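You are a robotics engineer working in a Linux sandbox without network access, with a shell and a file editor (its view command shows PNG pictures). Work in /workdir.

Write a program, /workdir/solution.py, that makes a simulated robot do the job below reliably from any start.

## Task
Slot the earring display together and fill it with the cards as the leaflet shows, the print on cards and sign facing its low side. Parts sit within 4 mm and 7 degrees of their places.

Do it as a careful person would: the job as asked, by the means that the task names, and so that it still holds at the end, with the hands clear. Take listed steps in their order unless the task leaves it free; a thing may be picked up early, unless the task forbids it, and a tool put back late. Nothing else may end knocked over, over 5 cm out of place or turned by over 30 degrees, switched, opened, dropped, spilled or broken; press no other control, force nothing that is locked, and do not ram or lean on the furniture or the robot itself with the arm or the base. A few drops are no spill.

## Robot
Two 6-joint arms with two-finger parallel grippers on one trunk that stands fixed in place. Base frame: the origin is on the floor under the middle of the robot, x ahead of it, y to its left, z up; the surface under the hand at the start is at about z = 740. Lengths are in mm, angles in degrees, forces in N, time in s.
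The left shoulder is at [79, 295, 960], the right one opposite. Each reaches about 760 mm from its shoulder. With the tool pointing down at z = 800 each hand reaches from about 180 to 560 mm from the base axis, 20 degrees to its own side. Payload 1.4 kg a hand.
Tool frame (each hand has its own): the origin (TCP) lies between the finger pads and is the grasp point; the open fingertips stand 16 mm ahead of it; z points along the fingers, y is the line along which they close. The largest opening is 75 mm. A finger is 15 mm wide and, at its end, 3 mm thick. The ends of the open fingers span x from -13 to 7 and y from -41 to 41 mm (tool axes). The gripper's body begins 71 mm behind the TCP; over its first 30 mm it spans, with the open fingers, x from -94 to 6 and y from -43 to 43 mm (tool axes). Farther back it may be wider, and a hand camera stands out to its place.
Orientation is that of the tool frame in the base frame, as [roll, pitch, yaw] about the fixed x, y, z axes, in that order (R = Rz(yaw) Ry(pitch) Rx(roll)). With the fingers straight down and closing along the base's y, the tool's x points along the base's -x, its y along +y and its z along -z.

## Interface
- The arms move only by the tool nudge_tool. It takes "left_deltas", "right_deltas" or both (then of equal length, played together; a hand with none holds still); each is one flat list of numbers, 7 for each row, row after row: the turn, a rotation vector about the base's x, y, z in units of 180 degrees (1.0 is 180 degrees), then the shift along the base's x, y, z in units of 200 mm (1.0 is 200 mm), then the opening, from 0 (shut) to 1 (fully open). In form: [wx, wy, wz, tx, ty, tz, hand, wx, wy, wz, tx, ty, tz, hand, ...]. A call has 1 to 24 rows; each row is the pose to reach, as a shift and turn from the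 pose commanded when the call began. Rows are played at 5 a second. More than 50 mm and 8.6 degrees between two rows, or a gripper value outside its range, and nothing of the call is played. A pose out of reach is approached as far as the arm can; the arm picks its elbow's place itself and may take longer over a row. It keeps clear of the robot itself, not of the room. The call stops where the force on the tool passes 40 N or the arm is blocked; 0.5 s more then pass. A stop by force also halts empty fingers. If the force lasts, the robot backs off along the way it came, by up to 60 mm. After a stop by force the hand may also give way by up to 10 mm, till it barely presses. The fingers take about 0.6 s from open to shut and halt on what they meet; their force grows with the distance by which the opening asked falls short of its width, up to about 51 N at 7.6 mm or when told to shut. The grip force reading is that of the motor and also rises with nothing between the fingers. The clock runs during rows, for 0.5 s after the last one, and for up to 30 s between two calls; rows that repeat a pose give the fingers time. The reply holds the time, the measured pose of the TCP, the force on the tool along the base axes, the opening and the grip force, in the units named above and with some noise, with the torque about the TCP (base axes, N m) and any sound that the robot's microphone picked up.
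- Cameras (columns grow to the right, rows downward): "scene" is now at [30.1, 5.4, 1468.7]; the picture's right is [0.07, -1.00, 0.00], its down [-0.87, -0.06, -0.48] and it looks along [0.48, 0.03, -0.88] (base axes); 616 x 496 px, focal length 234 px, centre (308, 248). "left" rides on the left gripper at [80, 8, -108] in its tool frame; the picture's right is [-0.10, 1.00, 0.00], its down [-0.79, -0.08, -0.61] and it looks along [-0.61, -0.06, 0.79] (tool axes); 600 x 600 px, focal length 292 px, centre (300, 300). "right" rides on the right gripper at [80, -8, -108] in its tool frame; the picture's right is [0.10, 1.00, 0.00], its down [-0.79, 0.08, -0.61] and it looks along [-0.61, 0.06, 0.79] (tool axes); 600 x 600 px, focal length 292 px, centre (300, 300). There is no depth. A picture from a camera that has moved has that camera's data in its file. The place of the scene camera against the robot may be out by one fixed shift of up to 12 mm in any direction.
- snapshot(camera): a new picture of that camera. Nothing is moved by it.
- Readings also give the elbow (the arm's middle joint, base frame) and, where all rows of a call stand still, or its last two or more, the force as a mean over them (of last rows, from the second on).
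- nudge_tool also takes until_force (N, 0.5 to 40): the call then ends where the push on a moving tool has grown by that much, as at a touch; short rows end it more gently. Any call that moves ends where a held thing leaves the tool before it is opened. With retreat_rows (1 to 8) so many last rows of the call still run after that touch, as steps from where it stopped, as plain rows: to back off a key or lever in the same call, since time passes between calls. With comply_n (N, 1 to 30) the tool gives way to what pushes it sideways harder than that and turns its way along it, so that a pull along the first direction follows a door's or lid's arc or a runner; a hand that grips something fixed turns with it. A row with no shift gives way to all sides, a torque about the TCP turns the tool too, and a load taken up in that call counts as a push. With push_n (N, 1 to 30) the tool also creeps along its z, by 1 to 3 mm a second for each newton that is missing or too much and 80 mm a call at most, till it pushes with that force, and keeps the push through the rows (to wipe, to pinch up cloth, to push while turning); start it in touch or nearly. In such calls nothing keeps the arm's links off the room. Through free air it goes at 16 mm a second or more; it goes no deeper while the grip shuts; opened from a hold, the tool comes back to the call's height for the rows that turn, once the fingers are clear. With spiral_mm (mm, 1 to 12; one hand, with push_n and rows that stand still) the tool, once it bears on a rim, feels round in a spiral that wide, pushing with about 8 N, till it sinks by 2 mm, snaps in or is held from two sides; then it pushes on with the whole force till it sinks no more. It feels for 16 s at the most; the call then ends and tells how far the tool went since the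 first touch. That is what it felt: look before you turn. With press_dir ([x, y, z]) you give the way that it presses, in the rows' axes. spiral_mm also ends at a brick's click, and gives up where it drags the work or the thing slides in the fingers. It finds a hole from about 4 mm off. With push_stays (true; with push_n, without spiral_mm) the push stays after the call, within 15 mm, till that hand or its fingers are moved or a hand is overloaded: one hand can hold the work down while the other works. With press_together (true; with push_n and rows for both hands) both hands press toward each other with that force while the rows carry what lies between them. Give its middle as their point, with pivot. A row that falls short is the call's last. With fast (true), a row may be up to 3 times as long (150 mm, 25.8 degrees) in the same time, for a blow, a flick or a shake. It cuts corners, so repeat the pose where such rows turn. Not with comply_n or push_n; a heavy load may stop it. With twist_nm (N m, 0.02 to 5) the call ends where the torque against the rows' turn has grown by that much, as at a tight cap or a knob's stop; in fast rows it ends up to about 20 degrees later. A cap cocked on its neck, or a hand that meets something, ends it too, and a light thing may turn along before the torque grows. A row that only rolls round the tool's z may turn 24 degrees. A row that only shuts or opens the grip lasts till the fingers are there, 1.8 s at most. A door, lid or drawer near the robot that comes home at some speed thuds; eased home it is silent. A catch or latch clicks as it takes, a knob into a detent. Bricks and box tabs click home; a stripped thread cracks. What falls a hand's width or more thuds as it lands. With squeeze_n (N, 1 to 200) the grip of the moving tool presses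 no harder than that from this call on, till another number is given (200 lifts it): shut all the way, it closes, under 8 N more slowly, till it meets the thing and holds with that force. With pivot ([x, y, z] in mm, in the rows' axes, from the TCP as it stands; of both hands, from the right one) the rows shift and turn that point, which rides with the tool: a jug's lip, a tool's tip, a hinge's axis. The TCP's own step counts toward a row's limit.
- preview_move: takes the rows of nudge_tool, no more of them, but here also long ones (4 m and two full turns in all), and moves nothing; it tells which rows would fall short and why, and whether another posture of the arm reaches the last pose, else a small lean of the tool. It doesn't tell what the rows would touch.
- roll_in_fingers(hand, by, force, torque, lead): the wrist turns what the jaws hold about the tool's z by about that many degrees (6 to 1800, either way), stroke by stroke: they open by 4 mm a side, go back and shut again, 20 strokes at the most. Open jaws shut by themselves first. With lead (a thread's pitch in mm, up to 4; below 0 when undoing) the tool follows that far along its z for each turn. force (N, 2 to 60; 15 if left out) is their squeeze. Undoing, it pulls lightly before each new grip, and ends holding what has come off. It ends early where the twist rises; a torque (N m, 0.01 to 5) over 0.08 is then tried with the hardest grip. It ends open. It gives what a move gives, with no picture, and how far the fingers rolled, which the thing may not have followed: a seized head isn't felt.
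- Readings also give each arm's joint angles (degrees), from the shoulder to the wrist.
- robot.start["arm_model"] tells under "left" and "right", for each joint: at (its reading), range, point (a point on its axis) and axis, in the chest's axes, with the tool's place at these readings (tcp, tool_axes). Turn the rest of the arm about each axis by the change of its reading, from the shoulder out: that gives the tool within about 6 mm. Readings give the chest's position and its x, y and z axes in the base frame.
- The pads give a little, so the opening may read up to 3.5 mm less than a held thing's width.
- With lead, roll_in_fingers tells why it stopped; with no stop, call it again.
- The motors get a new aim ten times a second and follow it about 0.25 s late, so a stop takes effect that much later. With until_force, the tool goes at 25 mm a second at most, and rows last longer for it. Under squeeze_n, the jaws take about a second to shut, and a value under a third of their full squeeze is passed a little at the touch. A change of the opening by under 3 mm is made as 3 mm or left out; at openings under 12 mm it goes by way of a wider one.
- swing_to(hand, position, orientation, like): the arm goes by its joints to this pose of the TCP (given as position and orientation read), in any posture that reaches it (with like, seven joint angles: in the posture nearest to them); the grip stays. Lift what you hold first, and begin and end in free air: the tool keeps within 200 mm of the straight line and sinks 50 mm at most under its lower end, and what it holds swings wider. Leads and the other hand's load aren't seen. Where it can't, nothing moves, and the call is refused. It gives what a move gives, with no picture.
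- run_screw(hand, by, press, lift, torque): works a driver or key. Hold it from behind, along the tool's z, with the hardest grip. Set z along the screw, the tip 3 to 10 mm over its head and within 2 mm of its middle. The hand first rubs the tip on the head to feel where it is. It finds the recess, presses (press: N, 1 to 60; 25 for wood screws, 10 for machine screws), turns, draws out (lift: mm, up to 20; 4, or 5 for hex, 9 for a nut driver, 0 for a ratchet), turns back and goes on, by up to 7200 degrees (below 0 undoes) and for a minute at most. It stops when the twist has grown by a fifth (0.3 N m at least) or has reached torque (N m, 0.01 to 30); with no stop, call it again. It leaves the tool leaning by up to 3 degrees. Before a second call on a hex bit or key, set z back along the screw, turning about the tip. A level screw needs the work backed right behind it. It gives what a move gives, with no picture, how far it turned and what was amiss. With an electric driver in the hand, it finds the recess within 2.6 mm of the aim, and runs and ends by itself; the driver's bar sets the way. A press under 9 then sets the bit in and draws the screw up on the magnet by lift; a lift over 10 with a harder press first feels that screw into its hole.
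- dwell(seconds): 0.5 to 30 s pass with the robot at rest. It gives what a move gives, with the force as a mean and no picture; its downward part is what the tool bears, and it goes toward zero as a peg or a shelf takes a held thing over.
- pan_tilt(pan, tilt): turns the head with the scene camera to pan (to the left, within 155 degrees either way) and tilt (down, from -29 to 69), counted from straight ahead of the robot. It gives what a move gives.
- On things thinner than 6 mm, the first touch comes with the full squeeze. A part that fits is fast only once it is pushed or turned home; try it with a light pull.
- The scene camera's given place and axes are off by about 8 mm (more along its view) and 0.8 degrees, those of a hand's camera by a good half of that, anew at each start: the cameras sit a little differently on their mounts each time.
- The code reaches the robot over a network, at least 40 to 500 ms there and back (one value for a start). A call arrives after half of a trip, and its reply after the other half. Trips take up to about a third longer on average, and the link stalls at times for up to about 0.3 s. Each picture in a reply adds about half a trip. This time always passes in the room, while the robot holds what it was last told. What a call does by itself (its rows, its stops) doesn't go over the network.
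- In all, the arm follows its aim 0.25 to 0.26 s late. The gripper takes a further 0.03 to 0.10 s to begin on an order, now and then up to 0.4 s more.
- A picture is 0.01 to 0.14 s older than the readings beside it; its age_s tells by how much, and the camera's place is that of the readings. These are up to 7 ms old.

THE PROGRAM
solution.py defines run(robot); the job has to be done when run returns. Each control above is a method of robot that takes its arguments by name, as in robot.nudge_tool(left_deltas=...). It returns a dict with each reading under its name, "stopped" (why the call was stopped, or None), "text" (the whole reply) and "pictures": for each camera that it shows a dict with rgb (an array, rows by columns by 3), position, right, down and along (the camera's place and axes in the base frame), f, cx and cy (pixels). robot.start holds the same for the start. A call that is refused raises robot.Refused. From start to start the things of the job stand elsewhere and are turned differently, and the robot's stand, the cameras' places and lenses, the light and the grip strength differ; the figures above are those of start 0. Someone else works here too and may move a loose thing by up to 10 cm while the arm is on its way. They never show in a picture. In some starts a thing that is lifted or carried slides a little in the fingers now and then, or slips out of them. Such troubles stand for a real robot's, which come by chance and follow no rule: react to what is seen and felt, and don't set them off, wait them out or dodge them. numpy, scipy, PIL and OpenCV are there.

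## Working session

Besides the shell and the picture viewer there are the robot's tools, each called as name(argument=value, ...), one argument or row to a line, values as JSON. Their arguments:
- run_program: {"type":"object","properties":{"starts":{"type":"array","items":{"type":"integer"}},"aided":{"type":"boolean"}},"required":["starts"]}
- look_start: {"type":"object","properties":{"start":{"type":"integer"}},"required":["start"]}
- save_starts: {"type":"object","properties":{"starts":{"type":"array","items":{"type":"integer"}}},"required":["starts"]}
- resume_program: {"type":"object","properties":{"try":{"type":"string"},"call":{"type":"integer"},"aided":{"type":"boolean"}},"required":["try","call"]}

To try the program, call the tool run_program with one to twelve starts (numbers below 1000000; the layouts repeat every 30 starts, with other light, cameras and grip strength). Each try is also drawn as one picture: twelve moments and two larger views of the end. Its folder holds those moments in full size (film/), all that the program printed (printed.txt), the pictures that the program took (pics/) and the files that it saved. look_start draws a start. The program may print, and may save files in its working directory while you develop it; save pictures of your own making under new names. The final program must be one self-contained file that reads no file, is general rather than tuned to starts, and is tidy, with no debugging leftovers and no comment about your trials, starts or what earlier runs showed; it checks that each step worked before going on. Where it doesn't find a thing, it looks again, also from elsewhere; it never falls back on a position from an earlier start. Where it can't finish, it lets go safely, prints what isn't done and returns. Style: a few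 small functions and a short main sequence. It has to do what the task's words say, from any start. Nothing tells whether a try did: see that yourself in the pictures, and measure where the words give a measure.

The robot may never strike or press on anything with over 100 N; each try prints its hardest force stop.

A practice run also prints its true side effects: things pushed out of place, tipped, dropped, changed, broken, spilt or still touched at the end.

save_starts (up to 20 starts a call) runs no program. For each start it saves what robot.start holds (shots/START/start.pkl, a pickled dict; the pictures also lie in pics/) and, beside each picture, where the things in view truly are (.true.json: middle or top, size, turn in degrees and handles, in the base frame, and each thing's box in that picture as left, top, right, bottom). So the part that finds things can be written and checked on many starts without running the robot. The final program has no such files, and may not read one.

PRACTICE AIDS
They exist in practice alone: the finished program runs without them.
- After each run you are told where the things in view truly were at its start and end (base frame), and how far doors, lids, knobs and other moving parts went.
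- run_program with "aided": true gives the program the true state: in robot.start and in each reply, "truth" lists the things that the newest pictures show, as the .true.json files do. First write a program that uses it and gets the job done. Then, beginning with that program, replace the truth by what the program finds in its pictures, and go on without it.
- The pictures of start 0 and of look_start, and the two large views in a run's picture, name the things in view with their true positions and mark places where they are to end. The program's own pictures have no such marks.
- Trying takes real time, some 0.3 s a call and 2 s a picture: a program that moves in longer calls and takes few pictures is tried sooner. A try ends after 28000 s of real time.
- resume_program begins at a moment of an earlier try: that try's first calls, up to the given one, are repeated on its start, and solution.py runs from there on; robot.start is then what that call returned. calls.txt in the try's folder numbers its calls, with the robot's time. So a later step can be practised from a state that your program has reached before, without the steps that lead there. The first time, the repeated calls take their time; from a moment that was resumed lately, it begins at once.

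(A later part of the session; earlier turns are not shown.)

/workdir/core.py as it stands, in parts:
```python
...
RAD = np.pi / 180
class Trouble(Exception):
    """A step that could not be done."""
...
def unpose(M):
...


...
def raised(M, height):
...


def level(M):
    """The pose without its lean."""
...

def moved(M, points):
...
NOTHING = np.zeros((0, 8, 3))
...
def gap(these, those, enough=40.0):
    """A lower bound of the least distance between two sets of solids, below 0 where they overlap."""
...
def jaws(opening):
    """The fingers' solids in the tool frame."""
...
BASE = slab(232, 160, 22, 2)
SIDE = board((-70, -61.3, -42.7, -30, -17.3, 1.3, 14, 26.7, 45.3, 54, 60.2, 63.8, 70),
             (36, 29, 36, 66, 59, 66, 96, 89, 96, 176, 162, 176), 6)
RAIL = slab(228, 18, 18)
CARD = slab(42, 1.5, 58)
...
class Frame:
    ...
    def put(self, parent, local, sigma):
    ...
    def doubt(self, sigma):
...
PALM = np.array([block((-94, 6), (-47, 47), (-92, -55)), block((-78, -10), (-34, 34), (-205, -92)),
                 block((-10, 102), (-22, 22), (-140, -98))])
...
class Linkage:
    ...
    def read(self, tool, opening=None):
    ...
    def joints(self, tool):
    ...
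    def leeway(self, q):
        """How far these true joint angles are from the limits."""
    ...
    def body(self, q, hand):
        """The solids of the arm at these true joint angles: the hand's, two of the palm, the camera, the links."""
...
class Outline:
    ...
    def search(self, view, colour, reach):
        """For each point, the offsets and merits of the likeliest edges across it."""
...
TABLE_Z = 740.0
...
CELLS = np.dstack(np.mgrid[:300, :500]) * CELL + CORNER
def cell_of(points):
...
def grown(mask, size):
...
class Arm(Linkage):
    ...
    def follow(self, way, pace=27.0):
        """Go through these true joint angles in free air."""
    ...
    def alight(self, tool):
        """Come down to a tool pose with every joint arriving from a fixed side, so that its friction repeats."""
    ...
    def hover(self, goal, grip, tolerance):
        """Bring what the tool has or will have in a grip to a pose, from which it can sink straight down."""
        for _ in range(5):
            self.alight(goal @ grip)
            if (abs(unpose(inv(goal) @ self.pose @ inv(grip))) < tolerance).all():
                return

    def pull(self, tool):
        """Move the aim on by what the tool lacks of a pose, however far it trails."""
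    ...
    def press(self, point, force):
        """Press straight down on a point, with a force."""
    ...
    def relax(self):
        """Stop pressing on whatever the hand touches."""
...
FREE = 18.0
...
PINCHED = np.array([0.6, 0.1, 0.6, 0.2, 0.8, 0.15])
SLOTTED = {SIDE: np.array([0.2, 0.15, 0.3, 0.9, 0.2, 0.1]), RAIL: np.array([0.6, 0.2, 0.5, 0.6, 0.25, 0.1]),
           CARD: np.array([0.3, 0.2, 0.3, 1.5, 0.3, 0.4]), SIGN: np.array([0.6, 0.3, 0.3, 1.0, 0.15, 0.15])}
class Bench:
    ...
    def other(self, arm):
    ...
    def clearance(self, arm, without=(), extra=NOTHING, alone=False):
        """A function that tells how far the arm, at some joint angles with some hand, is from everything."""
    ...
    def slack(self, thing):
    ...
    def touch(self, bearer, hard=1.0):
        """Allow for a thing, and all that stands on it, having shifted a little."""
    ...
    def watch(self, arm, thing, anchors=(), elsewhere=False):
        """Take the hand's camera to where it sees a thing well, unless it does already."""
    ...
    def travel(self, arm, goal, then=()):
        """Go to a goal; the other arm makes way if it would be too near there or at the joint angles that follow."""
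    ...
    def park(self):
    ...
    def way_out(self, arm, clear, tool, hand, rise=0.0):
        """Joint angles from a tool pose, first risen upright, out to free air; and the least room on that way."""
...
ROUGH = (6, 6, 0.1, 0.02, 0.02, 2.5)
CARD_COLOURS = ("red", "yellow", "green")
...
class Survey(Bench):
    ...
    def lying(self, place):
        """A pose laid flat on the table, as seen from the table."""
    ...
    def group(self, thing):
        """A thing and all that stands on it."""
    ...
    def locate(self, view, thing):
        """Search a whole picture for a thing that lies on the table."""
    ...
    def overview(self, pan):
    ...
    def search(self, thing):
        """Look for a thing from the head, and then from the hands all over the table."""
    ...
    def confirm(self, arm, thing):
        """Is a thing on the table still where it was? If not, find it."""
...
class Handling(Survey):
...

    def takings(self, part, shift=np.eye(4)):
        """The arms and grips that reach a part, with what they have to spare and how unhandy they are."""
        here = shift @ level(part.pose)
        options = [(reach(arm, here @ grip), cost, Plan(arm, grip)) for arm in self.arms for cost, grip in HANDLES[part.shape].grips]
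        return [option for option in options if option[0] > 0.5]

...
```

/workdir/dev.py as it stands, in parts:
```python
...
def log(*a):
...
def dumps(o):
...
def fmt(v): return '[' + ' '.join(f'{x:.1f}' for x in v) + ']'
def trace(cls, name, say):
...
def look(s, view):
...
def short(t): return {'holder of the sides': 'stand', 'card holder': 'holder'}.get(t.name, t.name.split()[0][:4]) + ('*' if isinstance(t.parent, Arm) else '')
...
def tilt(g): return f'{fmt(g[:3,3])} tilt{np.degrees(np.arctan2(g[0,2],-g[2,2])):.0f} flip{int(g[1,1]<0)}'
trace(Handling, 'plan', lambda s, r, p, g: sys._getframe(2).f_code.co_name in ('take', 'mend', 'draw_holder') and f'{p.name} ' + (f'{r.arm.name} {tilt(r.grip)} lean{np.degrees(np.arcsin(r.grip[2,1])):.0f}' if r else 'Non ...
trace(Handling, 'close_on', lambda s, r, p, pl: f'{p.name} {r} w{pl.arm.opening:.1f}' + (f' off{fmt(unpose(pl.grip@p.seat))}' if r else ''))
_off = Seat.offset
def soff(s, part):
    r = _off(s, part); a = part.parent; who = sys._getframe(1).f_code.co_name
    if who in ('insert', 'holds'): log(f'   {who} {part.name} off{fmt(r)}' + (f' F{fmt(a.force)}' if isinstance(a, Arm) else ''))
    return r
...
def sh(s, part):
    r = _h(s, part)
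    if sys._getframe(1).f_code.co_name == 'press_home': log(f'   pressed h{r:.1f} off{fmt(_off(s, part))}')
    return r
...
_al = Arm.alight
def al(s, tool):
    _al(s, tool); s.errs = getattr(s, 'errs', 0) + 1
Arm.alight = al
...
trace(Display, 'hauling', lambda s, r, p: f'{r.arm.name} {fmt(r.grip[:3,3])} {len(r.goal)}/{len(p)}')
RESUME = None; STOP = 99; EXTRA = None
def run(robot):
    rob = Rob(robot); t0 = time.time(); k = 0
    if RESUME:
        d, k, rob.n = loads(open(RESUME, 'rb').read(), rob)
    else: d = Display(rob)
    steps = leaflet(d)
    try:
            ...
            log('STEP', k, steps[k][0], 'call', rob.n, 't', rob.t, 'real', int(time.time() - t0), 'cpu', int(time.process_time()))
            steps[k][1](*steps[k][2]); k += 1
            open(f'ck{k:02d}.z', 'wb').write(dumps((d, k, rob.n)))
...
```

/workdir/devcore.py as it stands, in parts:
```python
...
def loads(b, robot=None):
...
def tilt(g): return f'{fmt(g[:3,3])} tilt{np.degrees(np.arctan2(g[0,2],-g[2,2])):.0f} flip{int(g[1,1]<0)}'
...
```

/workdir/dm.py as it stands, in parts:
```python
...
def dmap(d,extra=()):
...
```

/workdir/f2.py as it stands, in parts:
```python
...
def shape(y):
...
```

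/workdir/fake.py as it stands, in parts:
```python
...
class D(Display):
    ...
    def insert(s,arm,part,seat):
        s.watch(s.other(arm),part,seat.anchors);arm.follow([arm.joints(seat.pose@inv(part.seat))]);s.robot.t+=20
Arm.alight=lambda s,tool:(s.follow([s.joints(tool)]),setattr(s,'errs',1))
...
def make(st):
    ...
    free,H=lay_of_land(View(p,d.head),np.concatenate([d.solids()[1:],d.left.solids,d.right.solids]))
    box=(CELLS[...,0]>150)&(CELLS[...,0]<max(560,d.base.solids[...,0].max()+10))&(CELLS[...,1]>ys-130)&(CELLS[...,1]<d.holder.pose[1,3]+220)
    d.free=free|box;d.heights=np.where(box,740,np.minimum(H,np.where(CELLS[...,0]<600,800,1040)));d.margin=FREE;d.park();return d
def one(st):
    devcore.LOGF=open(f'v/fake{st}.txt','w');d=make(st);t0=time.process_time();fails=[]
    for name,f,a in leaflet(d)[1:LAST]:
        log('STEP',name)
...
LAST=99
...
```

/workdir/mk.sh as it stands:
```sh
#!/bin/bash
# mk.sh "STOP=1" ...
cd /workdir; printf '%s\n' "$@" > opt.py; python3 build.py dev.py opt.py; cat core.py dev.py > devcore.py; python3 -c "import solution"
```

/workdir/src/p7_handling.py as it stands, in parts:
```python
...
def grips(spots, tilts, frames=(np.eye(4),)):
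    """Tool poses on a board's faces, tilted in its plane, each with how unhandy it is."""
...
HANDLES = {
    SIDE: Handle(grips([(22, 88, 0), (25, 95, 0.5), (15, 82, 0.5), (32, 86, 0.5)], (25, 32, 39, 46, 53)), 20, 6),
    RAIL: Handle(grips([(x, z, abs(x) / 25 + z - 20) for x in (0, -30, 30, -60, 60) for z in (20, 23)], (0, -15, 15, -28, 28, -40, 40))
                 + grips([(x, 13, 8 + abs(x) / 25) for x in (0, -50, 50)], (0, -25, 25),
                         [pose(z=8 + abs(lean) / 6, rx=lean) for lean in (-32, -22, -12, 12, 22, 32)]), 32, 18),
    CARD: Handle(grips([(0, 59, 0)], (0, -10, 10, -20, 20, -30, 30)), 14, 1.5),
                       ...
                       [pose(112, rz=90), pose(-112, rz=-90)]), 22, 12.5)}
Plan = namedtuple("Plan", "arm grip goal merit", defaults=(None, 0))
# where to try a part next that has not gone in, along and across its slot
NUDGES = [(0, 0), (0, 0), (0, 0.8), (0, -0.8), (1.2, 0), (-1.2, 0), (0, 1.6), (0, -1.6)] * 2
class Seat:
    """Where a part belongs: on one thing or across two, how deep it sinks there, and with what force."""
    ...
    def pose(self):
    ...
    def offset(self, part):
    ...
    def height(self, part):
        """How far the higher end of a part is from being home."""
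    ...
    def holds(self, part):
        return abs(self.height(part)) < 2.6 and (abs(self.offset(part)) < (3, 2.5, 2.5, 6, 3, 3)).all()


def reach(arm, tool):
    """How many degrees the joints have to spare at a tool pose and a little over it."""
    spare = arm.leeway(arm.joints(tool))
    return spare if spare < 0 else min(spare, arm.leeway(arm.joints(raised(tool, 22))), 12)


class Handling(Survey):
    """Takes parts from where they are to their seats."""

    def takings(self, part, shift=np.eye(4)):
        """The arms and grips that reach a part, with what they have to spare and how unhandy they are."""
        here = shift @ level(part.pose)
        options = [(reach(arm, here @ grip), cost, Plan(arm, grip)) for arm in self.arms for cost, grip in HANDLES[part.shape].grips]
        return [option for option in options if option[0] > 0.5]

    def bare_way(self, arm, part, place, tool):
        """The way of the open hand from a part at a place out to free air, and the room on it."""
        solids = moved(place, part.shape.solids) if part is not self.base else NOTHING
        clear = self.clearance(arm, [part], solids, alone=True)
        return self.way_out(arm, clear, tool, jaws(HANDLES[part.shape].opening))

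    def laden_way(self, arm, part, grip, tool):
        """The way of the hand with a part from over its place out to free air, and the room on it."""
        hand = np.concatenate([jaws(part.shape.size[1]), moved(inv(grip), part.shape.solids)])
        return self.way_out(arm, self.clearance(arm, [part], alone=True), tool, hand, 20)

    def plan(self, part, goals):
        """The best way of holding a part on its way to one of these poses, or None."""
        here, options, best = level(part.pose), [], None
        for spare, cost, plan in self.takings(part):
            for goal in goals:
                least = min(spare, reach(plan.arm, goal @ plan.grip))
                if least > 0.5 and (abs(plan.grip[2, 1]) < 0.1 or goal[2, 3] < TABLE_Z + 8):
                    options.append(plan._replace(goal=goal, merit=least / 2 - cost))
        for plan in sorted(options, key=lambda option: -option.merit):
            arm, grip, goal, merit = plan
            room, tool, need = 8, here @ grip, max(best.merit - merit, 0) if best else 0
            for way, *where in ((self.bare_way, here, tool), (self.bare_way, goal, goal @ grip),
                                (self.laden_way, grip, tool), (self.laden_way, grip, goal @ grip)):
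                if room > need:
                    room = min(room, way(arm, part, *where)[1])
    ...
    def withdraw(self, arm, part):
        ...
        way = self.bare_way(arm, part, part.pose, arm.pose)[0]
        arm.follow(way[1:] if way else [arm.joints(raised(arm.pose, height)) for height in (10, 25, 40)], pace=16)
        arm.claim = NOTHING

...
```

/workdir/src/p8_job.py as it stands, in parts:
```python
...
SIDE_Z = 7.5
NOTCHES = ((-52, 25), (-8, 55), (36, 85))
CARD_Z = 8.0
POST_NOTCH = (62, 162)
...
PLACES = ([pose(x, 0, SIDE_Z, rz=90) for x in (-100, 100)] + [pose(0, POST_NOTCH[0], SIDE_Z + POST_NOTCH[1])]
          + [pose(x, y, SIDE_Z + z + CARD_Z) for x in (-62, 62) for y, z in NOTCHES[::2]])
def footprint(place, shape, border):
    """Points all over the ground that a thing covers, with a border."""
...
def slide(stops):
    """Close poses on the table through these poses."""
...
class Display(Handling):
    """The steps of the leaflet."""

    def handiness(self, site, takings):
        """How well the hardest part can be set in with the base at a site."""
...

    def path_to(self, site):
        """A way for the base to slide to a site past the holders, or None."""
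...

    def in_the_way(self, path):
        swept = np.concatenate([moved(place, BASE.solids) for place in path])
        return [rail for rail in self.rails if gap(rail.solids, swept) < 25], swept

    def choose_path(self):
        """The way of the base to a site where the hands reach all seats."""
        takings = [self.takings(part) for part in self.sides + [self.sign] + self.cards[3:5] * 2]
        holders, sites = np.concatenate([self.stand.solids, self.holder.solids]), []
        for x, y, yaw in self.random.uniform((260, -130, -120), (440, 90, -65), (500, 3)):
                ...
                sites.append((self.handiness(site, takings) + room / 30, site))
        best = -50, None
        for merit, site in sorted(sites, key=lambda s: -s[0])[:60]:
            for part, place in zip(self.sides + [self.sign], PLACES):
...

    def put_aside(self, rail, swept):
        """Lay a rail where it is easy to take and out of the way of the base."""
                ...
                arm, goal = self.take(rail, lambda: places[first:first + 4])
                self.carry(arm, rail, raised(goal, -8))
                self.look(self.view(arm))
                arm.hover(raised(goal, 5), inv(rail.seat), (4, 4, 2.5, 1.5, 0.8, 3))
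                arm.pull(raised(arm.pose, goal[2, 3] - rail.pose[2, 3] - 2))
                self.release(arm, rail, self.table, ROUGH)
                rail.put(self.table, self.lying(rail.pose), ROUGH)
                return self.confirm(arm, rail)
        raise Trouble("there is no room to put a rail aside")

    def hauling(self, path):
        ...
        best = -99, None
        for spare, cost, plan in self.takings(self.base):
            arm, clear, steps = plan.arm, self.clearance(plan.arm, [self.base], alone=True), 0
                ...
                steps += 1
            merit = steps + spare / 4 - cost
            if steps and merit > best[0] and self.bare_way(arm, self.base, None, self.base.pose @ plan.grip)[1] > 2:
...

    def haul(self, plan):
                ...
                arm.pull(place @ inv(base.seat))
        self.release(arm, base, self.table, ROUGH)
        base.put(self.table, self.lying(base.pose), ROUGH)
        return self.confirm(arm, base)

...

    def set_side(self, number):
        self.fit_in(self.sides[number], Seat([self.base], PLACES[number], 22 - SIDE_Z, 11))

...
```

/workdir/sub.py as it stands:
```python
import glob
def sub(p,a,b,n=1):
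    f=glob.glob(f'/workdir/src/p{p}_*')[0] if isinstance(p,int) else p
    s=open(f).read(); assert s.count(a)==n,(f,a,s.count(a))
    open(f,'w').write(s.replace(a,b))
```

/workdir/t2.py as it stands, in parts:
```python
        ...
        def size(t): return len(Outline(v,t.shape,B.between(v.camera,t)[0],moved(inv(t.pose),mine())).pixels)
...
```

```bash
cd /workdir && cp -r src src_022 && python3 - <<'E'
from sub import sub
s=open('src/p7_handling.py').read()
a=s.index('def reach(arm, tool):')
s=s[:a]+'''def reach(arm, tool):
    """How many degrees the joints have to spare at a tool pose and a little over it."""
    spare = arm.leeway(arm.joints(tool))
    return spare if spare < 0 else min(spare, arm.leeway(arm.joints(raised(tool, 22))), 12)


def aimed(plan, goal):
    """A plan carried on to a goal; a stretched arm is not steady there, and a leaning hand is only good on the table."""
    tool = goal @ plan.grip
    spare = min(plan.spare, reach(plan.arm, tool))
    if spare < 0.5 or (abs(plan.grip[2, 1]) > 0.1 and goal[2, 3] > TABLE_Z + 5):
        return plan._replace(merit=-99)
    return plan._replace(goal=goal, merit=spare / 2 - plan.cost - max(66 - plan.arm.joints(tool)[2], 0) / 8)


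class Handling(Survey):
    """Takes parts from where they are to their seats."""

    def takings(self, part):
        """The arms and grips that reach a part."""
        if part.parent in self.arms:
            return [Plan(part.parent, inv(part.seat), 0, 12)]
        plans = [Plan(arm, grip, cost, reach(arm, level(part.pose) @ grip))
                 for arm in self.arms if not arm.held for cost, grip in HANDLES[part.shape].grips]
        return [plan for plan in plans if plan.spare > 0.5]

    def bare_way(self, arm, part, place, tool):
        """The way of the open hand from a part at a place out to free air, and the room on it."""
        solids = moved(place, part.shape.solids) if part is not self.base else NOTHING
        clear = self.clearance(arm, [part], solids, alone=True)
        return self.way_out(arm, clear, tool, jaws(HANDLES[part.shape].opening))

    def laden_way(self, arm, part, place, tool):
        """The way of the hand with a part from over a place out to free air, and the room on it."""
        hand = np.concatenate([jaws(part.shape.size[1]), moved(inv(tool) @ place, part.shape.solids)])
        return self.way_out(arm, self.clearance(arm, [part], alone=True), tool, hand, 20)

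    def plan(self, part, goals, near=None):
        """The best way of holding a part on its way to one of these poses, or where it is near a point; or None."""
        here, best = level(part.pose), None
        options = [aimed(plan, goal) for plan in self.takings(part) for goal in goals]
        if near is not None:
            options = [plan._replace(merit=plan.merit - norm((here @ plan.grip)[:2, 3] - near[:2]) / 8) for plan in options]
        for plan in sorted((plan for plan in options if plan.merit > -99), key=lambda plan: -plan.merit):
            room, need = 8, max(best.merit - plan.merit, 0) if best else 0
            for way in (self.bare_way, self.laden_way)[:1 if near is not None else 2]:
                for place in (plan.goal, here)[:1 if plan.arm.held else 2]:
                    if room > need:
                        room = min(room, way(plan.arm, part, place, place @ plan.grip)[1])
            if room > need:
                best = plan._replace(merit=plan.merit + room)
        return best

    def withdraw(self, arm, part):
        """Open the fingers and take them away from a part."""
        arm.grip(HANDLES[part.shape].opening)
        way = self.bare_way(arm, part, part.pose, arm.pose)[0]
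        arm.follow(way[1:] if way else [arm.joints(raised(arm.pose, height)) for height in (10, 25, 40)], pace=16)
        arm.claim = NOTHING

    def close_on(self, part, plan):
        """Put the fingers round a part and shut them; False if it is not there."""
        arm, grip, handle, bearer = plan.arm, plan.grip, HANDLES[part.shape], part.bearer
        way = self.bare_way(arm, part, level(part.pose), level(part.pose) @ grip)[0]
        if way is None:
            return False
        arm.grip(handle.opening)
        self.travel(arm, way[-1], way)
        if not self.confirm(arm, bearer):
            return False
        way = self.bare_way(arm, part, level(part.pose), level(part.pose) @ grip)[0] or way
        if len(way) > 4:
            arm.follow(way[:2:-1], pace=16)
            if not self.confirm(arm, bearer):
                return False
        over = arm.tool(way[2])[:3, 3] - arm.tool(way[0])[:3, 3]
        arm.hover(pose(*over) @ level(part.pose), grip, (1.5, 1.0, 2.5, 1, 1, 1))
        arm.pull(level(part.pose) @ grip)
        if (arm.pose @ inv(grip) - part.pose)[2, 3] > 1.5:
            arm.pull(level(part.pose) @ grip)
        off = unpose(grip @ inv(arm.pose) @ part.pose) * (1, 0, 1, 0, 1, 0)
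        arm.grip(0)
        self.touch(bearer, 4)
        if not max(handle.width - 2.5, 0.3) < arm.opening < handle.width * (1 + abs(grip[2, 1])) + 1.5:
            self.withdraw(arm, part)
            return False
        part.put(arm, inv(grip) @ pose(*off), 1.3 * PINCHED)
        arm.held = part
        return True

    def take(self, part, goals):
        """Lift a part so that it can go to one of these poses; gives the arm and that pose."""
        for _ in range(4):
            plan = self.plan(part, goals())
            if plan is None:
                raise Trouble(f"the {part.name} is out of reach")
            arm = plan.arm
            if not arm.held and self.close_on(part, plan):
                rise = [arm.joints(raised(arm.pose, height)) for height in (4, 10)]
                arm.follow(rise + (self.laden_way(arm, part, part.pose, arm.pose)[0] or []), pace=12)
            if arm.held:
                return arm, plan.goal
        raise Trouble(f"the {part.name} could not be taken")

    def carry(self, arm, part, goal):
        """Bring a held part to the free air by a pose; gives the way on from there."""
        way = self.laden_way(arm, part, goal, goal @ inv(part.seat))[0]
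        if way is None:
            raise Trouble(f"no way to the place of the {part.name}")
        self.travel(arm, way[-1], way)
        arm.claim = arm.body(way[0], arm.hand)
        part.doubt(3 * PINCHED)
        return way[::-1]

    def release(self, arm, part, parent):
        arm.relax()
        if parent is self.table:
            part.put(parent, self.lying(part.pose), ROUGH)
        else:
            part.put(parent, inv(parent.pose) @ part.pose, 1.5 * SLOTTED[part.shape])
        arm.held = None
        self.withdraw(arm, part)

    def inspect(self, arm, part):
        """See from both hands how a part stands on the display or to it; False if either is not made out."""
        self.touch(self.base, 0.7)
        part.doubt(self.slack(part))
        found = [self.look(self.view(eye)) for eye in (self.other(arm), arm)]
        return all(max(shares[thing] or 0 for shares in found) > 0.33 for thing in (part, self.base))

    def behold(self, arm, part, seat, elsewhere=False):
        """Bring the other hand to where it sees a part at its seat, and inspect it."""
        for attempt in range(4):
            self.watch(self.other(arm), part, seat.anchors, elsewhere or attempt > 0)
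            if self.inspect(arm, part):
                return
            part.doubt(5 * self.slack(part))
            if not self.confirm(self.other(arm), self.base):
                raise Trouble("the display has been moved")
        raise Trouble(f"the {part.name} cannot be made out")

    def press_home(self, arm, part, seat, point):
        """Press on a point, ever harder, until a part that has entered its seat is seen to be home."""
        for force in seat.force * np.array([1, 1.7, 2.3]):
            arm.press(point, force)
            arm.press(point, 1)
            self.inspect(arm, part)
            if not 1.6 < seat.height(part) < seat.depth - 1.5:
                break
        return seat.height(part) < 2

    def lift_out(self, arm, part, seat):
        arm.relax()
        arm.follow([arm.joints(raised(arm.pose, rise)) for rise in np.linspace(2, seat.depth + 9 - seat.offset(part)[2], 4)], pace=10)

    def insert(self, arm, part, seat):
        """Lower a held part at its seat until it goes in, and press it home."""
        tolerance, drift = np.array([0.7, 0.5, 3, 1.0, 0.6, 60 / part.shape.size[0]]), 0.0
        for attempt, (along, across) in enumerate(NUDGES):
            arm.hover(seat.pose @ pose(along - drift, across, seat.depth + 6), inv(part.seat), 3)
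            if attempt % 3 == 2 or not self.inspect(arm, part):
                self.behold(arm, part, seat, elsewhere=True)
            aim = seat.pose @ pose(along - drift, across)
            if not arm.hover(raised(aim, seat.depth + 4.5), inv(part.seat), tolerance):
                continue
            arm.pull(raised(aim, seat.depth - 8) @ inv(part.seat))
            arm.press(part.pose[:3, 3], 3)
            if seat.offset(part)[2] < seat.depth - 2.2:
                if self.press_home(arm, part, seat, part.pose[:3, 3]):
                    return
                drift = np.clip(drift + 0.7 * seat.offset(part)[0], -2, 2) if part.shape is RAIL else 0
            self.lift_out(arm, part, seat)
        raise Trouble(f"the {part.name} does not go in")

    def fit_in(self, part, seat):
        turns = (0, 180) if part.shape is RAIL else (0,)
        arm, goal = self.take(part, lambda: [seat.pose @ pose(rz=turn) for turn in turns])
        if goal[:3, 0] @ seat.pose[:3, 0] < 0:
            part.put(arm, part.seat @ pose(rz=180), 1.3 * PINCHED)
        way = self.carry(arm, part, raised(seat.pose, seat.depth - 5))
        self.behold(arm, part, seat)
        arm.follow(way, pace=16)
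        self.insert(arm, part, seat)
        self.seats[part] = seat
        self.release(arm, part, seat.parent)
        self.inspect(arm, part)
        self.mend()

    def reseat(self, part):
        """Press a part home again, by itself or by a rail on it; or else take it out and set it in anew."""
        seat, load = self.seats[part], [other for other in self.seats if part in self.seats[other].bearers]
        high = moved(part.pose, np.clip(-100 * seat.offset(part)[4], -0.5 * part.shape.size[0], 0.5 * part.shape.size[0]) * np.eye(3)[0])
        plans = [(self.plan(p, [level(p.pose)], high), p) for p in [part] + load if p is part or p.shape is RAIL]
        plan, handle = max(plans, key=lambda p: p[0].merit if p[0] else -99)
        if plan is None:
            raise Trouble(f"the {part.name} does not sit right and is out of reach")
        if self.close_on(handle, plan):
            arm = plan.arm
            self.behold(arm, part, seat)
            if not (seat.height(part) > 1.6 and self.press_home(arm, part, seat, arm.pose[:3, 3])) and not load:
                del self.seats[part]
                self.lift_out(arm, part, seat)
                self.insert(arm, part, seat)
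                self.seats[part] = seat
            self.release(arm, handle, self.seats[handle].parent)
            self.inspect(arm, part)

    def mend(self):
        """See to it that all parts that have been set in sit right."""
        for _ in range(6):
            faulty = [part for part, seat in self.seats.items() if not seat.holds(part)]
            if not faulty:
                return
            self.behold(self.right, faulty[0], self.seats[faulty[0]], elsewhere=True)
            if not self.seats[faulty[0]].holds(faulty[0]):
                self.reseat(faulty[0])
        raise Trouble(f"the {faulty[0].name} does not sit right")

    def recover(self):
        """After a mishap: get the hands clear, and find all that may have moved."""
        for arm in self.arms:
            part, arm.claim = arm.held, NOTHING
            if part and arm.opening < 0.3:
                arm.held = None
                self.things.remove(part)
                part.put(self.table, self.lying(part.pose), ROUGH)
            elif part is self.base or part in self.seats:
                self.release(arm, part, self.seats[part].parent if part in self.seats else self.table)
            if self.clearance(arm, alone=True)(arm.true_q, arm.hand) < FREE:
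                arm.follow([arm.joints(raised(arm.pose, rise)) for rise in (5, 15, 30)], pace=12)
        view = self.overview(0)
        shares = self.look(view)
        for thing in [self.base, self.stand, self.holder] + self.rails:
            if thing.parent is self.table and (shares.get(thing) or 0) < 0.4 and not self.locate(view, thing):
                self.search(thing)
'''
open('src/p7_handling.py','w').write(s)
sub(7,'''Plan = namedtuple("Plan", "arm grip goal merit", defaults=(None, 0))''','''Plan = namedtuple("Plan", "arm grip cost spare goal merit", defaults=(None, 0))''')
sub(7,'''(25, 32, 39, 46, 53)), 20, 6),''','''(25, 32, 39, 46, 53))
                 + grips([(62, 168, 9), (-8, 58, 9), (-52, 31, 9)], (0, -20, 20, -40, 40)), 20, 6),''')
sub(7,"(0, -15, 15, -28, 28, -40, 40))\n","(0, -15, 15, -28, 28, -40, 40))\n")
sub(7,"abs(self.height(part)) < 2.6 and (abs(self.offset(part)) < (3, 2.5, 2.5, 6, 3, 3)).all()","abs(self.height(part)) < 2.2 and (abs(self.offset(part)) < (2.8, 2.5, 2.5, 6, 3, 3)).all()")
sub(4,'''        for _ in range(5):
            self.alight(goal @ grip)
            if (abs(unpose(inv(goal) @ self.pose @ inv(grip))) < tolerance).all():
                return
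''','''        for attempt in range(8):
            self.alight(goal @ grip)
            if (abs(unpose(inv(goal) @ self.pose @ inv(grip))) < np.multiply(tolerance, 1 + attempt / 8)).all():
                return True
        return False
''')
s=open('src/p8_job.py').read()
a=s.index('    def handiness(');b=s.index('    def path_to(')
s=s[:a]+'''    def sites(self):
        """Places for the base on the free table, each with how well the hardest part can be set in there."""
        frame, holders = np.concatenate([moved(place, SIDE.solids) for place in PLACES[:2]]), np.concatenate([self.stand.solids, self.holder.solids])
        takings = [self.takings(part) for part in self.sides + [self.sign] + self.cards[3:5] * 2]
        takings[3:] = [[plan for plan in plans if gap(moved(place @ plan.grip, np.concatenate([jaws(14), PALM])), frame) > 5]
                       for place, plans in zip(PLACES[3:], takings[3:])]

        def handiness(site):
            least = 99
            for place, plans in zip(PLACES, takings):
                best = -99
                for plan in plans:
                    if plan.spare / 2 - plan.cost > best < least:
                        best = max(best, aimed(plan, site @ place).merit)
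                least = min(least, best)
            return least
        sites, tried = [], self.random.uniform((260, -130, -120), (450, 90, -65), (4000, 3))
        for count in (200, 320):
            for x, y, yaw in tried:
                site = pose(x, y, self.table.pose[2, 3], rz=yaw)
                if len(sites) < count and self.free[cell_of(footprint(site, BASE, 2))].all():
                    room = gap(moved(site, BASE.solids), holders)
                    if room > 10:
                        sites.append((handiness(site) + room / 30, site))
            sites.sort(key=lambda s: -s[0])
            tried = [unpose(site)[[0, 1, 5]] + self.random.normal(0, (8, 8, 3)) for _, site in sites[:10] * 40]
        return sites

'''+s[b:]
a=s.index('        takings = [self.takings(part) for part in self.sides + [self.sign] + self.cards[3:5] * 2]\n        holders, sites');b=s.index('        best = -50, None\n')
s=s[:a]+s[b:]
s=s.replace("in sorted(sites, key=lambda s: -s[0])[:60]:","in self.sites()[::3]:")
a=s.index('    def set_side(')
s=s[:a]+'''    def set_sides(self):
        self.mend()
        for side, place in zip(self.sides, PLACES):
            if side not in self.seats:
                self.fit_in(side, Seat([self.base], place, 22 - SIDE_Z, 11))

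    def set_rails(self):
        """The top rail comes first, as it holds the sides at the right distance for the others."""
        self.mend()
        for number, (y, z) in enumerate(NOTCHES):
            seat, loose = Seat(self.sides, pose(y, 0, z), 10.5, 7), self.rails[number:]
            if loose[0] not in self.seats:
                handy = [rail for rail in loose if self.plan(rail, [seat.pose, seat.pose @ pose(rz=180)])]
                if not handy:
                    self.put_aside(loose[0], NOTHING)
                self.rails[number:] = sorted(loose, key=lambda rail: rail not in handy)
                self.fit_in(self.rails[number], seat)

    def slots(self, colour):
        """The free seats for cards of a colour."""
        seats = [Seat([self.rails[CARD_COLOURS.index(colour)]], pose(x, 0, CARD_Z), 18 - CARD_Z, 5) for x in (-62, 0, 62)]
        return [seat for seat in seats if all(norm(seat.offset(part)[:3]) > 15 for part in self.seats if part.shape is CARD)]

    def draw_holder(self):
        """Draw the card holder a little nearer, by one of its cards, if some of them are hard to reach."""
        def ease(shift):
            return min(max((reach(arm, shift @ level(c.pose) @ grip) - 3 * cost for arm, cost, grip in holds[c]), default=0) for c in holds)
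        holds = {c: [(arm, cost, grip) for arm in self.arms for cost, grip in HANDLES[CARD].grips
                     if any(reach(arm, seat.pose @ grip) > 3 for seat in self.slots(c.colour))] for c in self.cards}
        holder, card = self.holder, self.cards[4]
        shifts = [pose(far * np.cos(turn * RAD), far * np.sin(turn * RAD)) for far in (18, 27, 36) for turn in range(120, 241, 15)]
        shifts = [shift for shift in shifts if gap(moved(shift, holder.solids), self.solids(*self.group(holder))) > 12]
        shift = max([np.eye(4)] + shifts, key=lambda s: min(ease(s), 6) - norm(s[:3, 3]) / 15)
        plan = self.plan(card, [shift @ level(card.pose)]) if shift[:3, 3].any() else None
        slot, place = card.local, shift @ holder.pose
        if plan and self.close_on(card, plan):
            try:
                for step in slide([holder.pose, place]) + [place] * 3:
                    if step is not place or norm((card.pose - place @ slot)[:2, 3]) > 3:
                        plan.arm.pull(step @ slot @ inv(card.seat))
            finally:
                holder.put(self.table, self.lying(card.pose @ inv(slot)), ROUGH)
                self.release(plan.arm, card, holder)
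                card.put(holder, slot, SLOTTED[CARD])
            self.confirm(plan.arm, holder)

    def set_cards(self, colour):
        """Share out the free slots so that each card can reach its own, and begin with the hardest."""
        def merit(card, seat):
            plan = self.plan(card, [seat.pose])
            return plan.merit if plan else -99
        self.mend()
        while seats := self.slots(colour):
            cards = [arm.held for arm in self.arms if arm.held] or [c for c in self.cards if c.colour == colour and c not in self.seats]
            merits = np.array([[merit(card, seat) for seat in seats] for card in cards])
            k, j = min(zip(*linear_sum_assignment(np.exp(-merits / 4))), key=lambda pair: merits[pair])
            self.fit_in(cards[k], seats[j])

    def set_sign(self):
        self.mend()
        if self.sign not in self.seats:
            self.fit_in(self.sign, Seat(self.sides, pose(POST_NOTCH[0], 0, POST_NOTCH[1]), 14, 5))

    def check(self):
        """Look the whole display over from both hands, and take them away."""
        for arm in self.arms:
            for rail in self.rails[::2]:
                self.behold(arm, rail, self.seats[rail], elsewhere=True)
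            self.mend()
            self.park()

    def persist(self, step, *arguments):
        """Do a step; after a mishap, put things in order and go on with it."""
        for attempts_left in range(5, -1, -1):
            try:
                if attempts_left < 5:
                    self.recover()
                return step(*arguments)
            except Trouble:
                if not attempts_left:
                    raise


def leaflet(display):
    """The steps in their order: what each is called, and how it is done."""
    return ([("finding the parts", display.survey), ("the base", display.set_base), ("the sides", display.set_sides),
             ("the rails", display.set_rails), ("drawing the cards near", display.draw_holder)]
            + [(f"the {colour} cards", display.set_cards, colour) for colour in CARD_COLOURS]
            + [("the sign", display.set_sign), ("the last check", display.check)])


def run(robot):
    display = Display(robot)
    steps = leaflet(display)
    try:
        while steps:
            display.persist(*steps[0][1:])
            del steps[0]
    except (Trouble, robot.Refused) as trouble:
        print(f"Stopped, as {trouble}. Not done: {', '.join(step[0] for step in steps)}.")
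'''
open('src/p8_job.py','w').write(s)
sub(8,"((-52, 25), (-8, 55), (36, 85))","((36, 85), (-8, 55), (-52, 25))")
sub(8,"if gap(rail.solids, swept) < 25], swept","if rail.parent in self.arms] or [rail for rail in self.rails if gap(rail.solids, swept) < 25], swept")
sub(8,'''                self.carry(arm, rail, raised(goal, -8))
                self.look(self.view(arm))
''','''                way = self.carry(arm, rail, raised(goal, -8))
                self.look(self.view(arm))
                arm.follow(way, pace=16)
''')
sub(8,'''                self.release(arm, rail, self.table, ROUGH)
                rail.put(self.table, self.lying(rail.pose), ROUGH)
''','''                self.release(arm, rail, self.table)
''')
sub(8,'''        self.release(arm, base, self.table, ROUGH)
        base.put(self.table, self.lying(base.pose), ROUGH)
''','''        self.release(arm, base, self.table)
''')
sub(8,"for spare, cost, plan in self.takings(self.base):","for plan in self.takings(self.base):")
sub(8,"merit = steps + spare / 4 - cost","merit = steps + plan.spare / 4 - plan.cost")
sub('dev.py',"steps[k][1](*steps[k][2]); k += 1","d.persist(*steps[k][1:]); k += 1")
sub('dev.py',"('take', 'mend', 'draw_holder') and f'{p.name} '","('take', 'reseat', 'draw_holder') and f'{p.name} '")
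sub('dev.py',"trace(Handling, 'plan', lambda s, r, p, g:","trace(Handling, 'plan', lambda s, r, p, *g:")
sub('dev.py',"    if who in ('insert', 'holds'): log(","    if who == 'insert': log(")
sub('dev.py',"""    if sys._getframe(1).f_code.co_name == 'press_home': log(f'   pressed h{r:.1f} off{fmt(_off(s, part))}')""","""    if sys._getframe(1).f_code.co_name == 'press_home' and r != getattr(s, 'lasth', None): s.lasth = r; log(f'   pressed h{r:.1f} off{fmt(_off(s, part))}')""")
sub('dev.py',"""    _al(s, tool); s.errs""","""    b = s.bias.copy(); _al(s, tool); g = s.joints(tool)
    print(s.robot.n, s.name, *np.r_[g, g - s.joints(raised(tool, 6)), s.true_q - g, b, (s.pose - tool)[:3, 3]].round(3), file=open('al.txt', 'a'))
    s.errs""")
sub('dev.py',"RESUME = None;","""def state(d): return ' '.join(f'{short(p)} h{s.height(p):.1f} x{s.offset(p)[0]:.1f} r{s.offset(p)[3]:.1f};' for p, s in d.seats.items() if p.shape is not CARD or p is list(d.seats)[-1] or not s.holds(p))
_mend = Handling.mend
def mend(s):
    if sys._getframe(1).f_code.co_name in ('fit_in', 'check'): log('  STATE', state(s))
    _mend(s)
Handling.mend = mend
_rs = Handling.reseat
def reseat(s, p):
    log('  RESEAT', p.name, fmt(s.seats[p].offset(p))); _rs(s, p); log('  STATE', state(s))
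Handling.reseat = reseat
_rec = Handling.recover
def recover(s):
    log('  RECOVER', s.robot.n, getattr(s, 'why', None)); open(f'ckr{s.robot.n}.z', 'wb').write(dumps((s, 0, s.robot.n))); _rec(s)
Handling.recover = recover
_ti = Trouble.__init__
def ti(s, m): _ti(s, m); log('  TROUBLE', m[:150])
Trouble.__init__ = ti
RESUME = None;""")
sub('fake.py',"for name,f,a in leaflet(d)[1:LAST]:","for name,f,*a in leaflet(d)[1:LAST]:")
sub('fake.py',"        s.watch(s.other(arm),part,seat.anchors);arm.follow","        arm.follow")
sub('fake.py',"box=(CELLS[...,0]>150)&","broad=grown(grown(free,-25),25)>0;front=np.median(CELLS[broad.argmax(0),0,0][broad.any(0)&(abs(CELLS[0,:,1])<450)]);front=min(front,min(t.solids[...,0].min() for t in d.things)-5);log('front',front)\n    box=(CELLS[...,0]>=front)&")
E
./mk.sh "STOP=99" && OMP_NUM_THREADS=1 python3 fake.py 0 19 3 28; grep -h front v/fake{0,19,3,28}.txt
```

```text
0 site[341.4 1.0 -73.3] t633 cpu66 hauls1 aside2 ['the red cards: the red card is out of reach', 'the yellow cards: the yellow card is out of reach', 'the green cards: the green card is out of reach']
19 site[527.0 -130.0 -147.0] t11 cpu1 hauls0 aside-3 ['the base: there is no place within reach to build the display']
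3 site[363.7 4.7 -86.4] t1184 cpu61 hauls1 aside2 []
28 site[359.4 26.4 -91.6] t1154 cpu63 hauls1 aside2 []
front 231.0
front 287.1739794870413
front 186.0
front 231.0
```

```bash
cd /workdir && python3 - <<'E'
from fake import *
d=D.__new__(D); d.__dict__=loads(open('v/fake0.z','rb').read())
print(unpose(d.holder.pose))
for c in d.cards:
    if c.parent is d.holder:
        print(c.name,c.pose[:3,3],[ (lambda p: p and round(p.merit,1))(d.plan(c,[s.pose])) for s in d.slots(c.colour)])
c=[c for c in d.cards if c.parent is d.holder][0]
for p in d.takings(c): print(tilt(p.grip),round(p.spare),round(d.bare_way(p.arm,c,level(c.pose),level(c.pose)@p.grip)[1],1),[(round(reach(p.arm,s.pose@p.grip)),round(d.bare_way(p.arm,c,s.pose,s.pose@p.grip)[1])) for s in d.slots(c.colour)])
d=make(19)
S=d.sites();print(len(S))
for m,s in S[:30:6]: print(round(m,1),unpose(s)[[0,1,5]],[ (lambda p: p and round(p.merit,1))(d.plan(part,[s@place])) for part,place in zip(d.sides+[d.sign],PLACES)],d.path_to(s) is not None)
E
```

```text
[ 513.74  164.96  740.      0.      0.   -104.  ]
yellow card [582.69 215.79 746.  ] [None, None, None]
red card [566.72 151.75 746.  ] [None, None, None]
green card [550.75  87.71 746.  ] [None, None, None]
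yellow card [526.41 229.82 746.  ] [np.float64(12.2), np.float64(12.2), np.float64(11.3)]
green card [510.44 165.78 746.  ] [np.float64(12.2), np.float64(12.2), np.float64(11.7)]
red card [494.48 101.74 746.  ] [np.float64(12.2), np.float64(11.7), np.float64(11.2)]
green card [470.13 243.85 746.  ] [np.float64(12.2), np.float64(12.2), np.float64(11.7)]
red card [454.17 179.81 746.  ] [np.float64(12.2), np.float64(11.7), np.float64(11.2)]
yellow card [438.2  115.77 746.  ] [np.float64(11.2), np.float64(11.2), np.float64(11.2)]
320
-97.7 [ 422.91 -122.61  -79.87] [np.float64(11.0), np.float64(11.0), np.float64(2.3)] True
-97.7 [ 397.92 -110.69  -98.27] [np.float64(11.0), np.float64(11.0), np.float64(10.7)] True
-97.7 [ 403.73 -104.24 -106.4 ] [np.float64(11.0), np.float64(11.0), np.float64(10.7)] True
-97.7 [ 414.74 -110.27  -69.81] [np.float64(11.0), np.float64(11.0), None] True
-97.7 [ 406.14 -125.56 -107.  ] [np.float64(11.0), np.float64(11.0), np.float64(10.7)] True
```

```bash
cd /workdir && python3 - <<'E'
from sub import sub
sub(7,'''    def takings(self, part):
        """The arms and grips that reach a part."""''','''    def takings(self, part, shift=np.eye(4)):
        """The arms and grips that reach a part, or would after a shift."""''')
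sub(7,"Plan(arm, grip, cost, reach(arm, level(part.pose) @ grip))","Plan(arm, grip, cost, reach(arm, shift @ level(part.pose) @ grip))")
s=open('src/p8_job.py').read()
a=s.index('    def sites(');b=s.index('        def handiness(site):')
s=s[:a]+'''    def holder_shift(self, site, obstacles):
        """The small shift of the card holder, if any, after which all cards are easy to bring to a site."""
        def ease(shift):
            return min(max((reach(arm, shift @ level(card.pose) @ grip) - 3 * cost for arm, cost, grip in holds), default=0) for card in cards)
        cards = [card for card in self.cards if card.parent is self.holder]
        holds = [(arm, cost, grip) for arm in self.arms for cost, grip in HANDLES[CARD].grips
                 if min(max(reach(arm, site @ place @ grip) for place in row) for row in (PLACES[3::2], PLACES[4::2])) > 3]
        shifts = [pose(far * np.cos(turn * RAD), far * np.sin(turn * RAD)) for far in (18, 27, 36) for turn in range(105, 241, 15)]
        shifts = [shift for shift in shifts if gap(moved(shift, self.holder.solids), obstacles) > 6]
        return max([np.eye(4)] + shifts, key=lambda s: min(ease(s), 6) - norm(s[:3, 3]) / 15 + s[1, 3] / 30)

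    def sites(self):
        """Places for the base on the free table, each with how well the hardest part can be set in there."""
        shift = self.holder_shift(pose(350, -20, TABLE_Z, rz=-90), self.stand.solids)
        holders = np.concatenate([self.stand.solids, self.holder.solids, moved(shift, self.holder.solids)])
        frame, hand = np.concatenate([moved(place, SIDE.solids) for place in PLACES[:2]]), np.concatenate([jaws(14), PALM])
        takings = [self.takings(part) for part in self.sides + [self.sign]]
        takings += [[plan for plan in self.takings(self.cards[4], shift) if gap(moved(place @ plan.grip, hand), frame) > 5] for place in PLACES[3:]]

'''+s[b:]
a=s.index('        def ease(shift):\n            return min(max((reach(arm, shift @ level(c.pose)');b=s.index('        plan = self.plan(card, [shift @ level(card.pose)])')
s=s[:a]+'''        holder, card = self.holder, self.cards[7]
        shift = self.holder_shift(self.base.pose, self.solids(*self.group(holder)))
'''+s[b:]
open('src/p8_job.py','w').write(s)
E
./mk.sh "STOP=99" && OMP_NUM_THREADS=1 python3 fake.py 0 19 4 6 16 24
```

```text
0 site[343.8 -40.5 -75.1] t1020 cpu75 hauls1 aside2 ['the yellow cards: the yellow card is out of reach']
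19 site[527.0 -130.0 -147.0] t85 cpu9 hauls0 aside-1 ['the base: there is no room to put a rail aside']
4 site[311.9 -79.2 -91.2] t1310 cpu64 hauls1 aside3 []
6 site[565.0 -168.0 -115.0] t11 cpu2 hauls0 aside-3 ['the base: there is no place within reach to build the display']
16 site[337.6 -19.7 -78.0] t1166 cpu59 hauls1 aside3 []
24 site[355.0 1.4 -90.0] t1142 cpu65 hauls1 aside2 []
```

```bash
cd /workdir && cat > fk.py <<'E'
from fake import *
from dm import dmap
def fl(st):
    d=D.__new__(D); d.__dict__=loads(open(f'v/fake{st}.z','rb').read()); return d
E
python3 - <<'E'
from fk import *
d=fl(0);print(unpose(d.holder.pose))
for c in d.cards:
    if c.parent is d.holder and c.colour=='yellow':
        print(c.name,c.pose[:3,3],[ (lambda p: p and round(p.merit,1))(d.plan(c,[s.pose])) for s in d.slots(c.colour)])
        if c.pose[0,3]>540:
          for p in d.takings(c): print(tilt(p.grip),round(p.spare),round(d.bare_way(p.arm,c,level(c.pose),level(c.pose)@p.grip)[1],1),[(round(reach(p.arm,s.pose@p.grip)),round(d.bare_way(p.arm,c,s.pose,s.pose@p.grip)[1])) for s in d.slots(c.colour)])
d6=fl(6);S=d6.sites();print(len(S),d6.holder_shift(pose(350, -20, TABLE_Z, rz=-90), d6.stand.solids)[:2,3])
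for m,s in S[:30:6]: print(round(m,1),unpose(s)[[0,1,5]],[ (lambda p: p and round(p.merit,1))(d6.plan(part,[s@place])) for part,place in zip(d6.sides+[d6.sign],PLACES)],d6.path_to(s) is not None)
cv2.imwrite('v/a.png',np.vstack([dmap(d),dmap(fl(19)),dmap(d6)]))
E
grep -h choose v/fake19.txt
```

```text
[ 494.65  184.05  740.      0.      0.   -104.  ]
yellow card [563.6  234.88 746.  ] [np.float64(11.6), np.float64(10.1), np.float64(4.7)]
[0.0 0.0 59.0] tilt0 flip0 11 6.2 [(12, 6), (9, 6), (-29, -99)]
[0.0 0.0 59.0] tilt-0 flip1 5 3.4 [(-32, -99), (-36, -99), (-40, -99)]
[0.0 0.0 59.0] tilt-10 flip0 11 6.2 [(7, 5), (-16, -99), (-71, -99)]
[0.0 0.0 59.0] tilt-10 flip1 8 6.2 [(-35, -99), (-39, -99), (-42, -99)]
[0.0 0.0 59.0] tilt10 flip0 9 6.2 [(12, 6), (12, 6), (2, 4)]
[0.0 0.0 59.0] tilt-20 flip0 11 6.2 [(-4, -99), (-53, -99), (-110, -99)]
[0.0 0.0 59.0] tilt-20 flip1 10 6.2 [(-38, -99), (-41, -99), (-45, -99)]
[0.0 0.0 59.0] tilt20 flip0 5 3.3 [(12, 6), (12, 6), (12, 6)]
[0.0 0.0 59.0] tilt-30 flip0 10 6.2 [(-31, -99), (-88, -99), (-146, -99)]
[0.0 0.0 59.0] tilt-30 flip1 11 6.2 [(-41, -99), (-44, -99), (-88, -99)]
yellow card [507.32 248.91 746.  ] [np.float64(12.2), np.float64(11.7), np.float64(11.2)]
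yellow card [419.11 134.86 746.  ] [None, None, None]
320 [-34.77   9.32]
-2.0 [371.14 -67.38 -89.72] [np.float64(11.0), np.float64(11.0), np.float64(10.7)] False
-97.7 [399.75 -96.72 -99.63] [np.float64(11.0), np.float64(11.0), np.float64(10.7)] True
-97.7 [ 435.15 -108.76 -110.79] [np.float64(11.0), np.float64(11.0), np.float64(10.7)] True
-97.7 [ 413.74 -105.35  -91.31] [np.float64(11.0), np.float64(11.0), np.float64(10.7)] True
-97.7 [ 443.46  -99.54 -103.01] [np.float64(11.0), np.float64(11.0), np.float64(10.7)] True
 3 t11 choose_path [373.0 -33.3 -91.1] n25 rails3 cpu6
```

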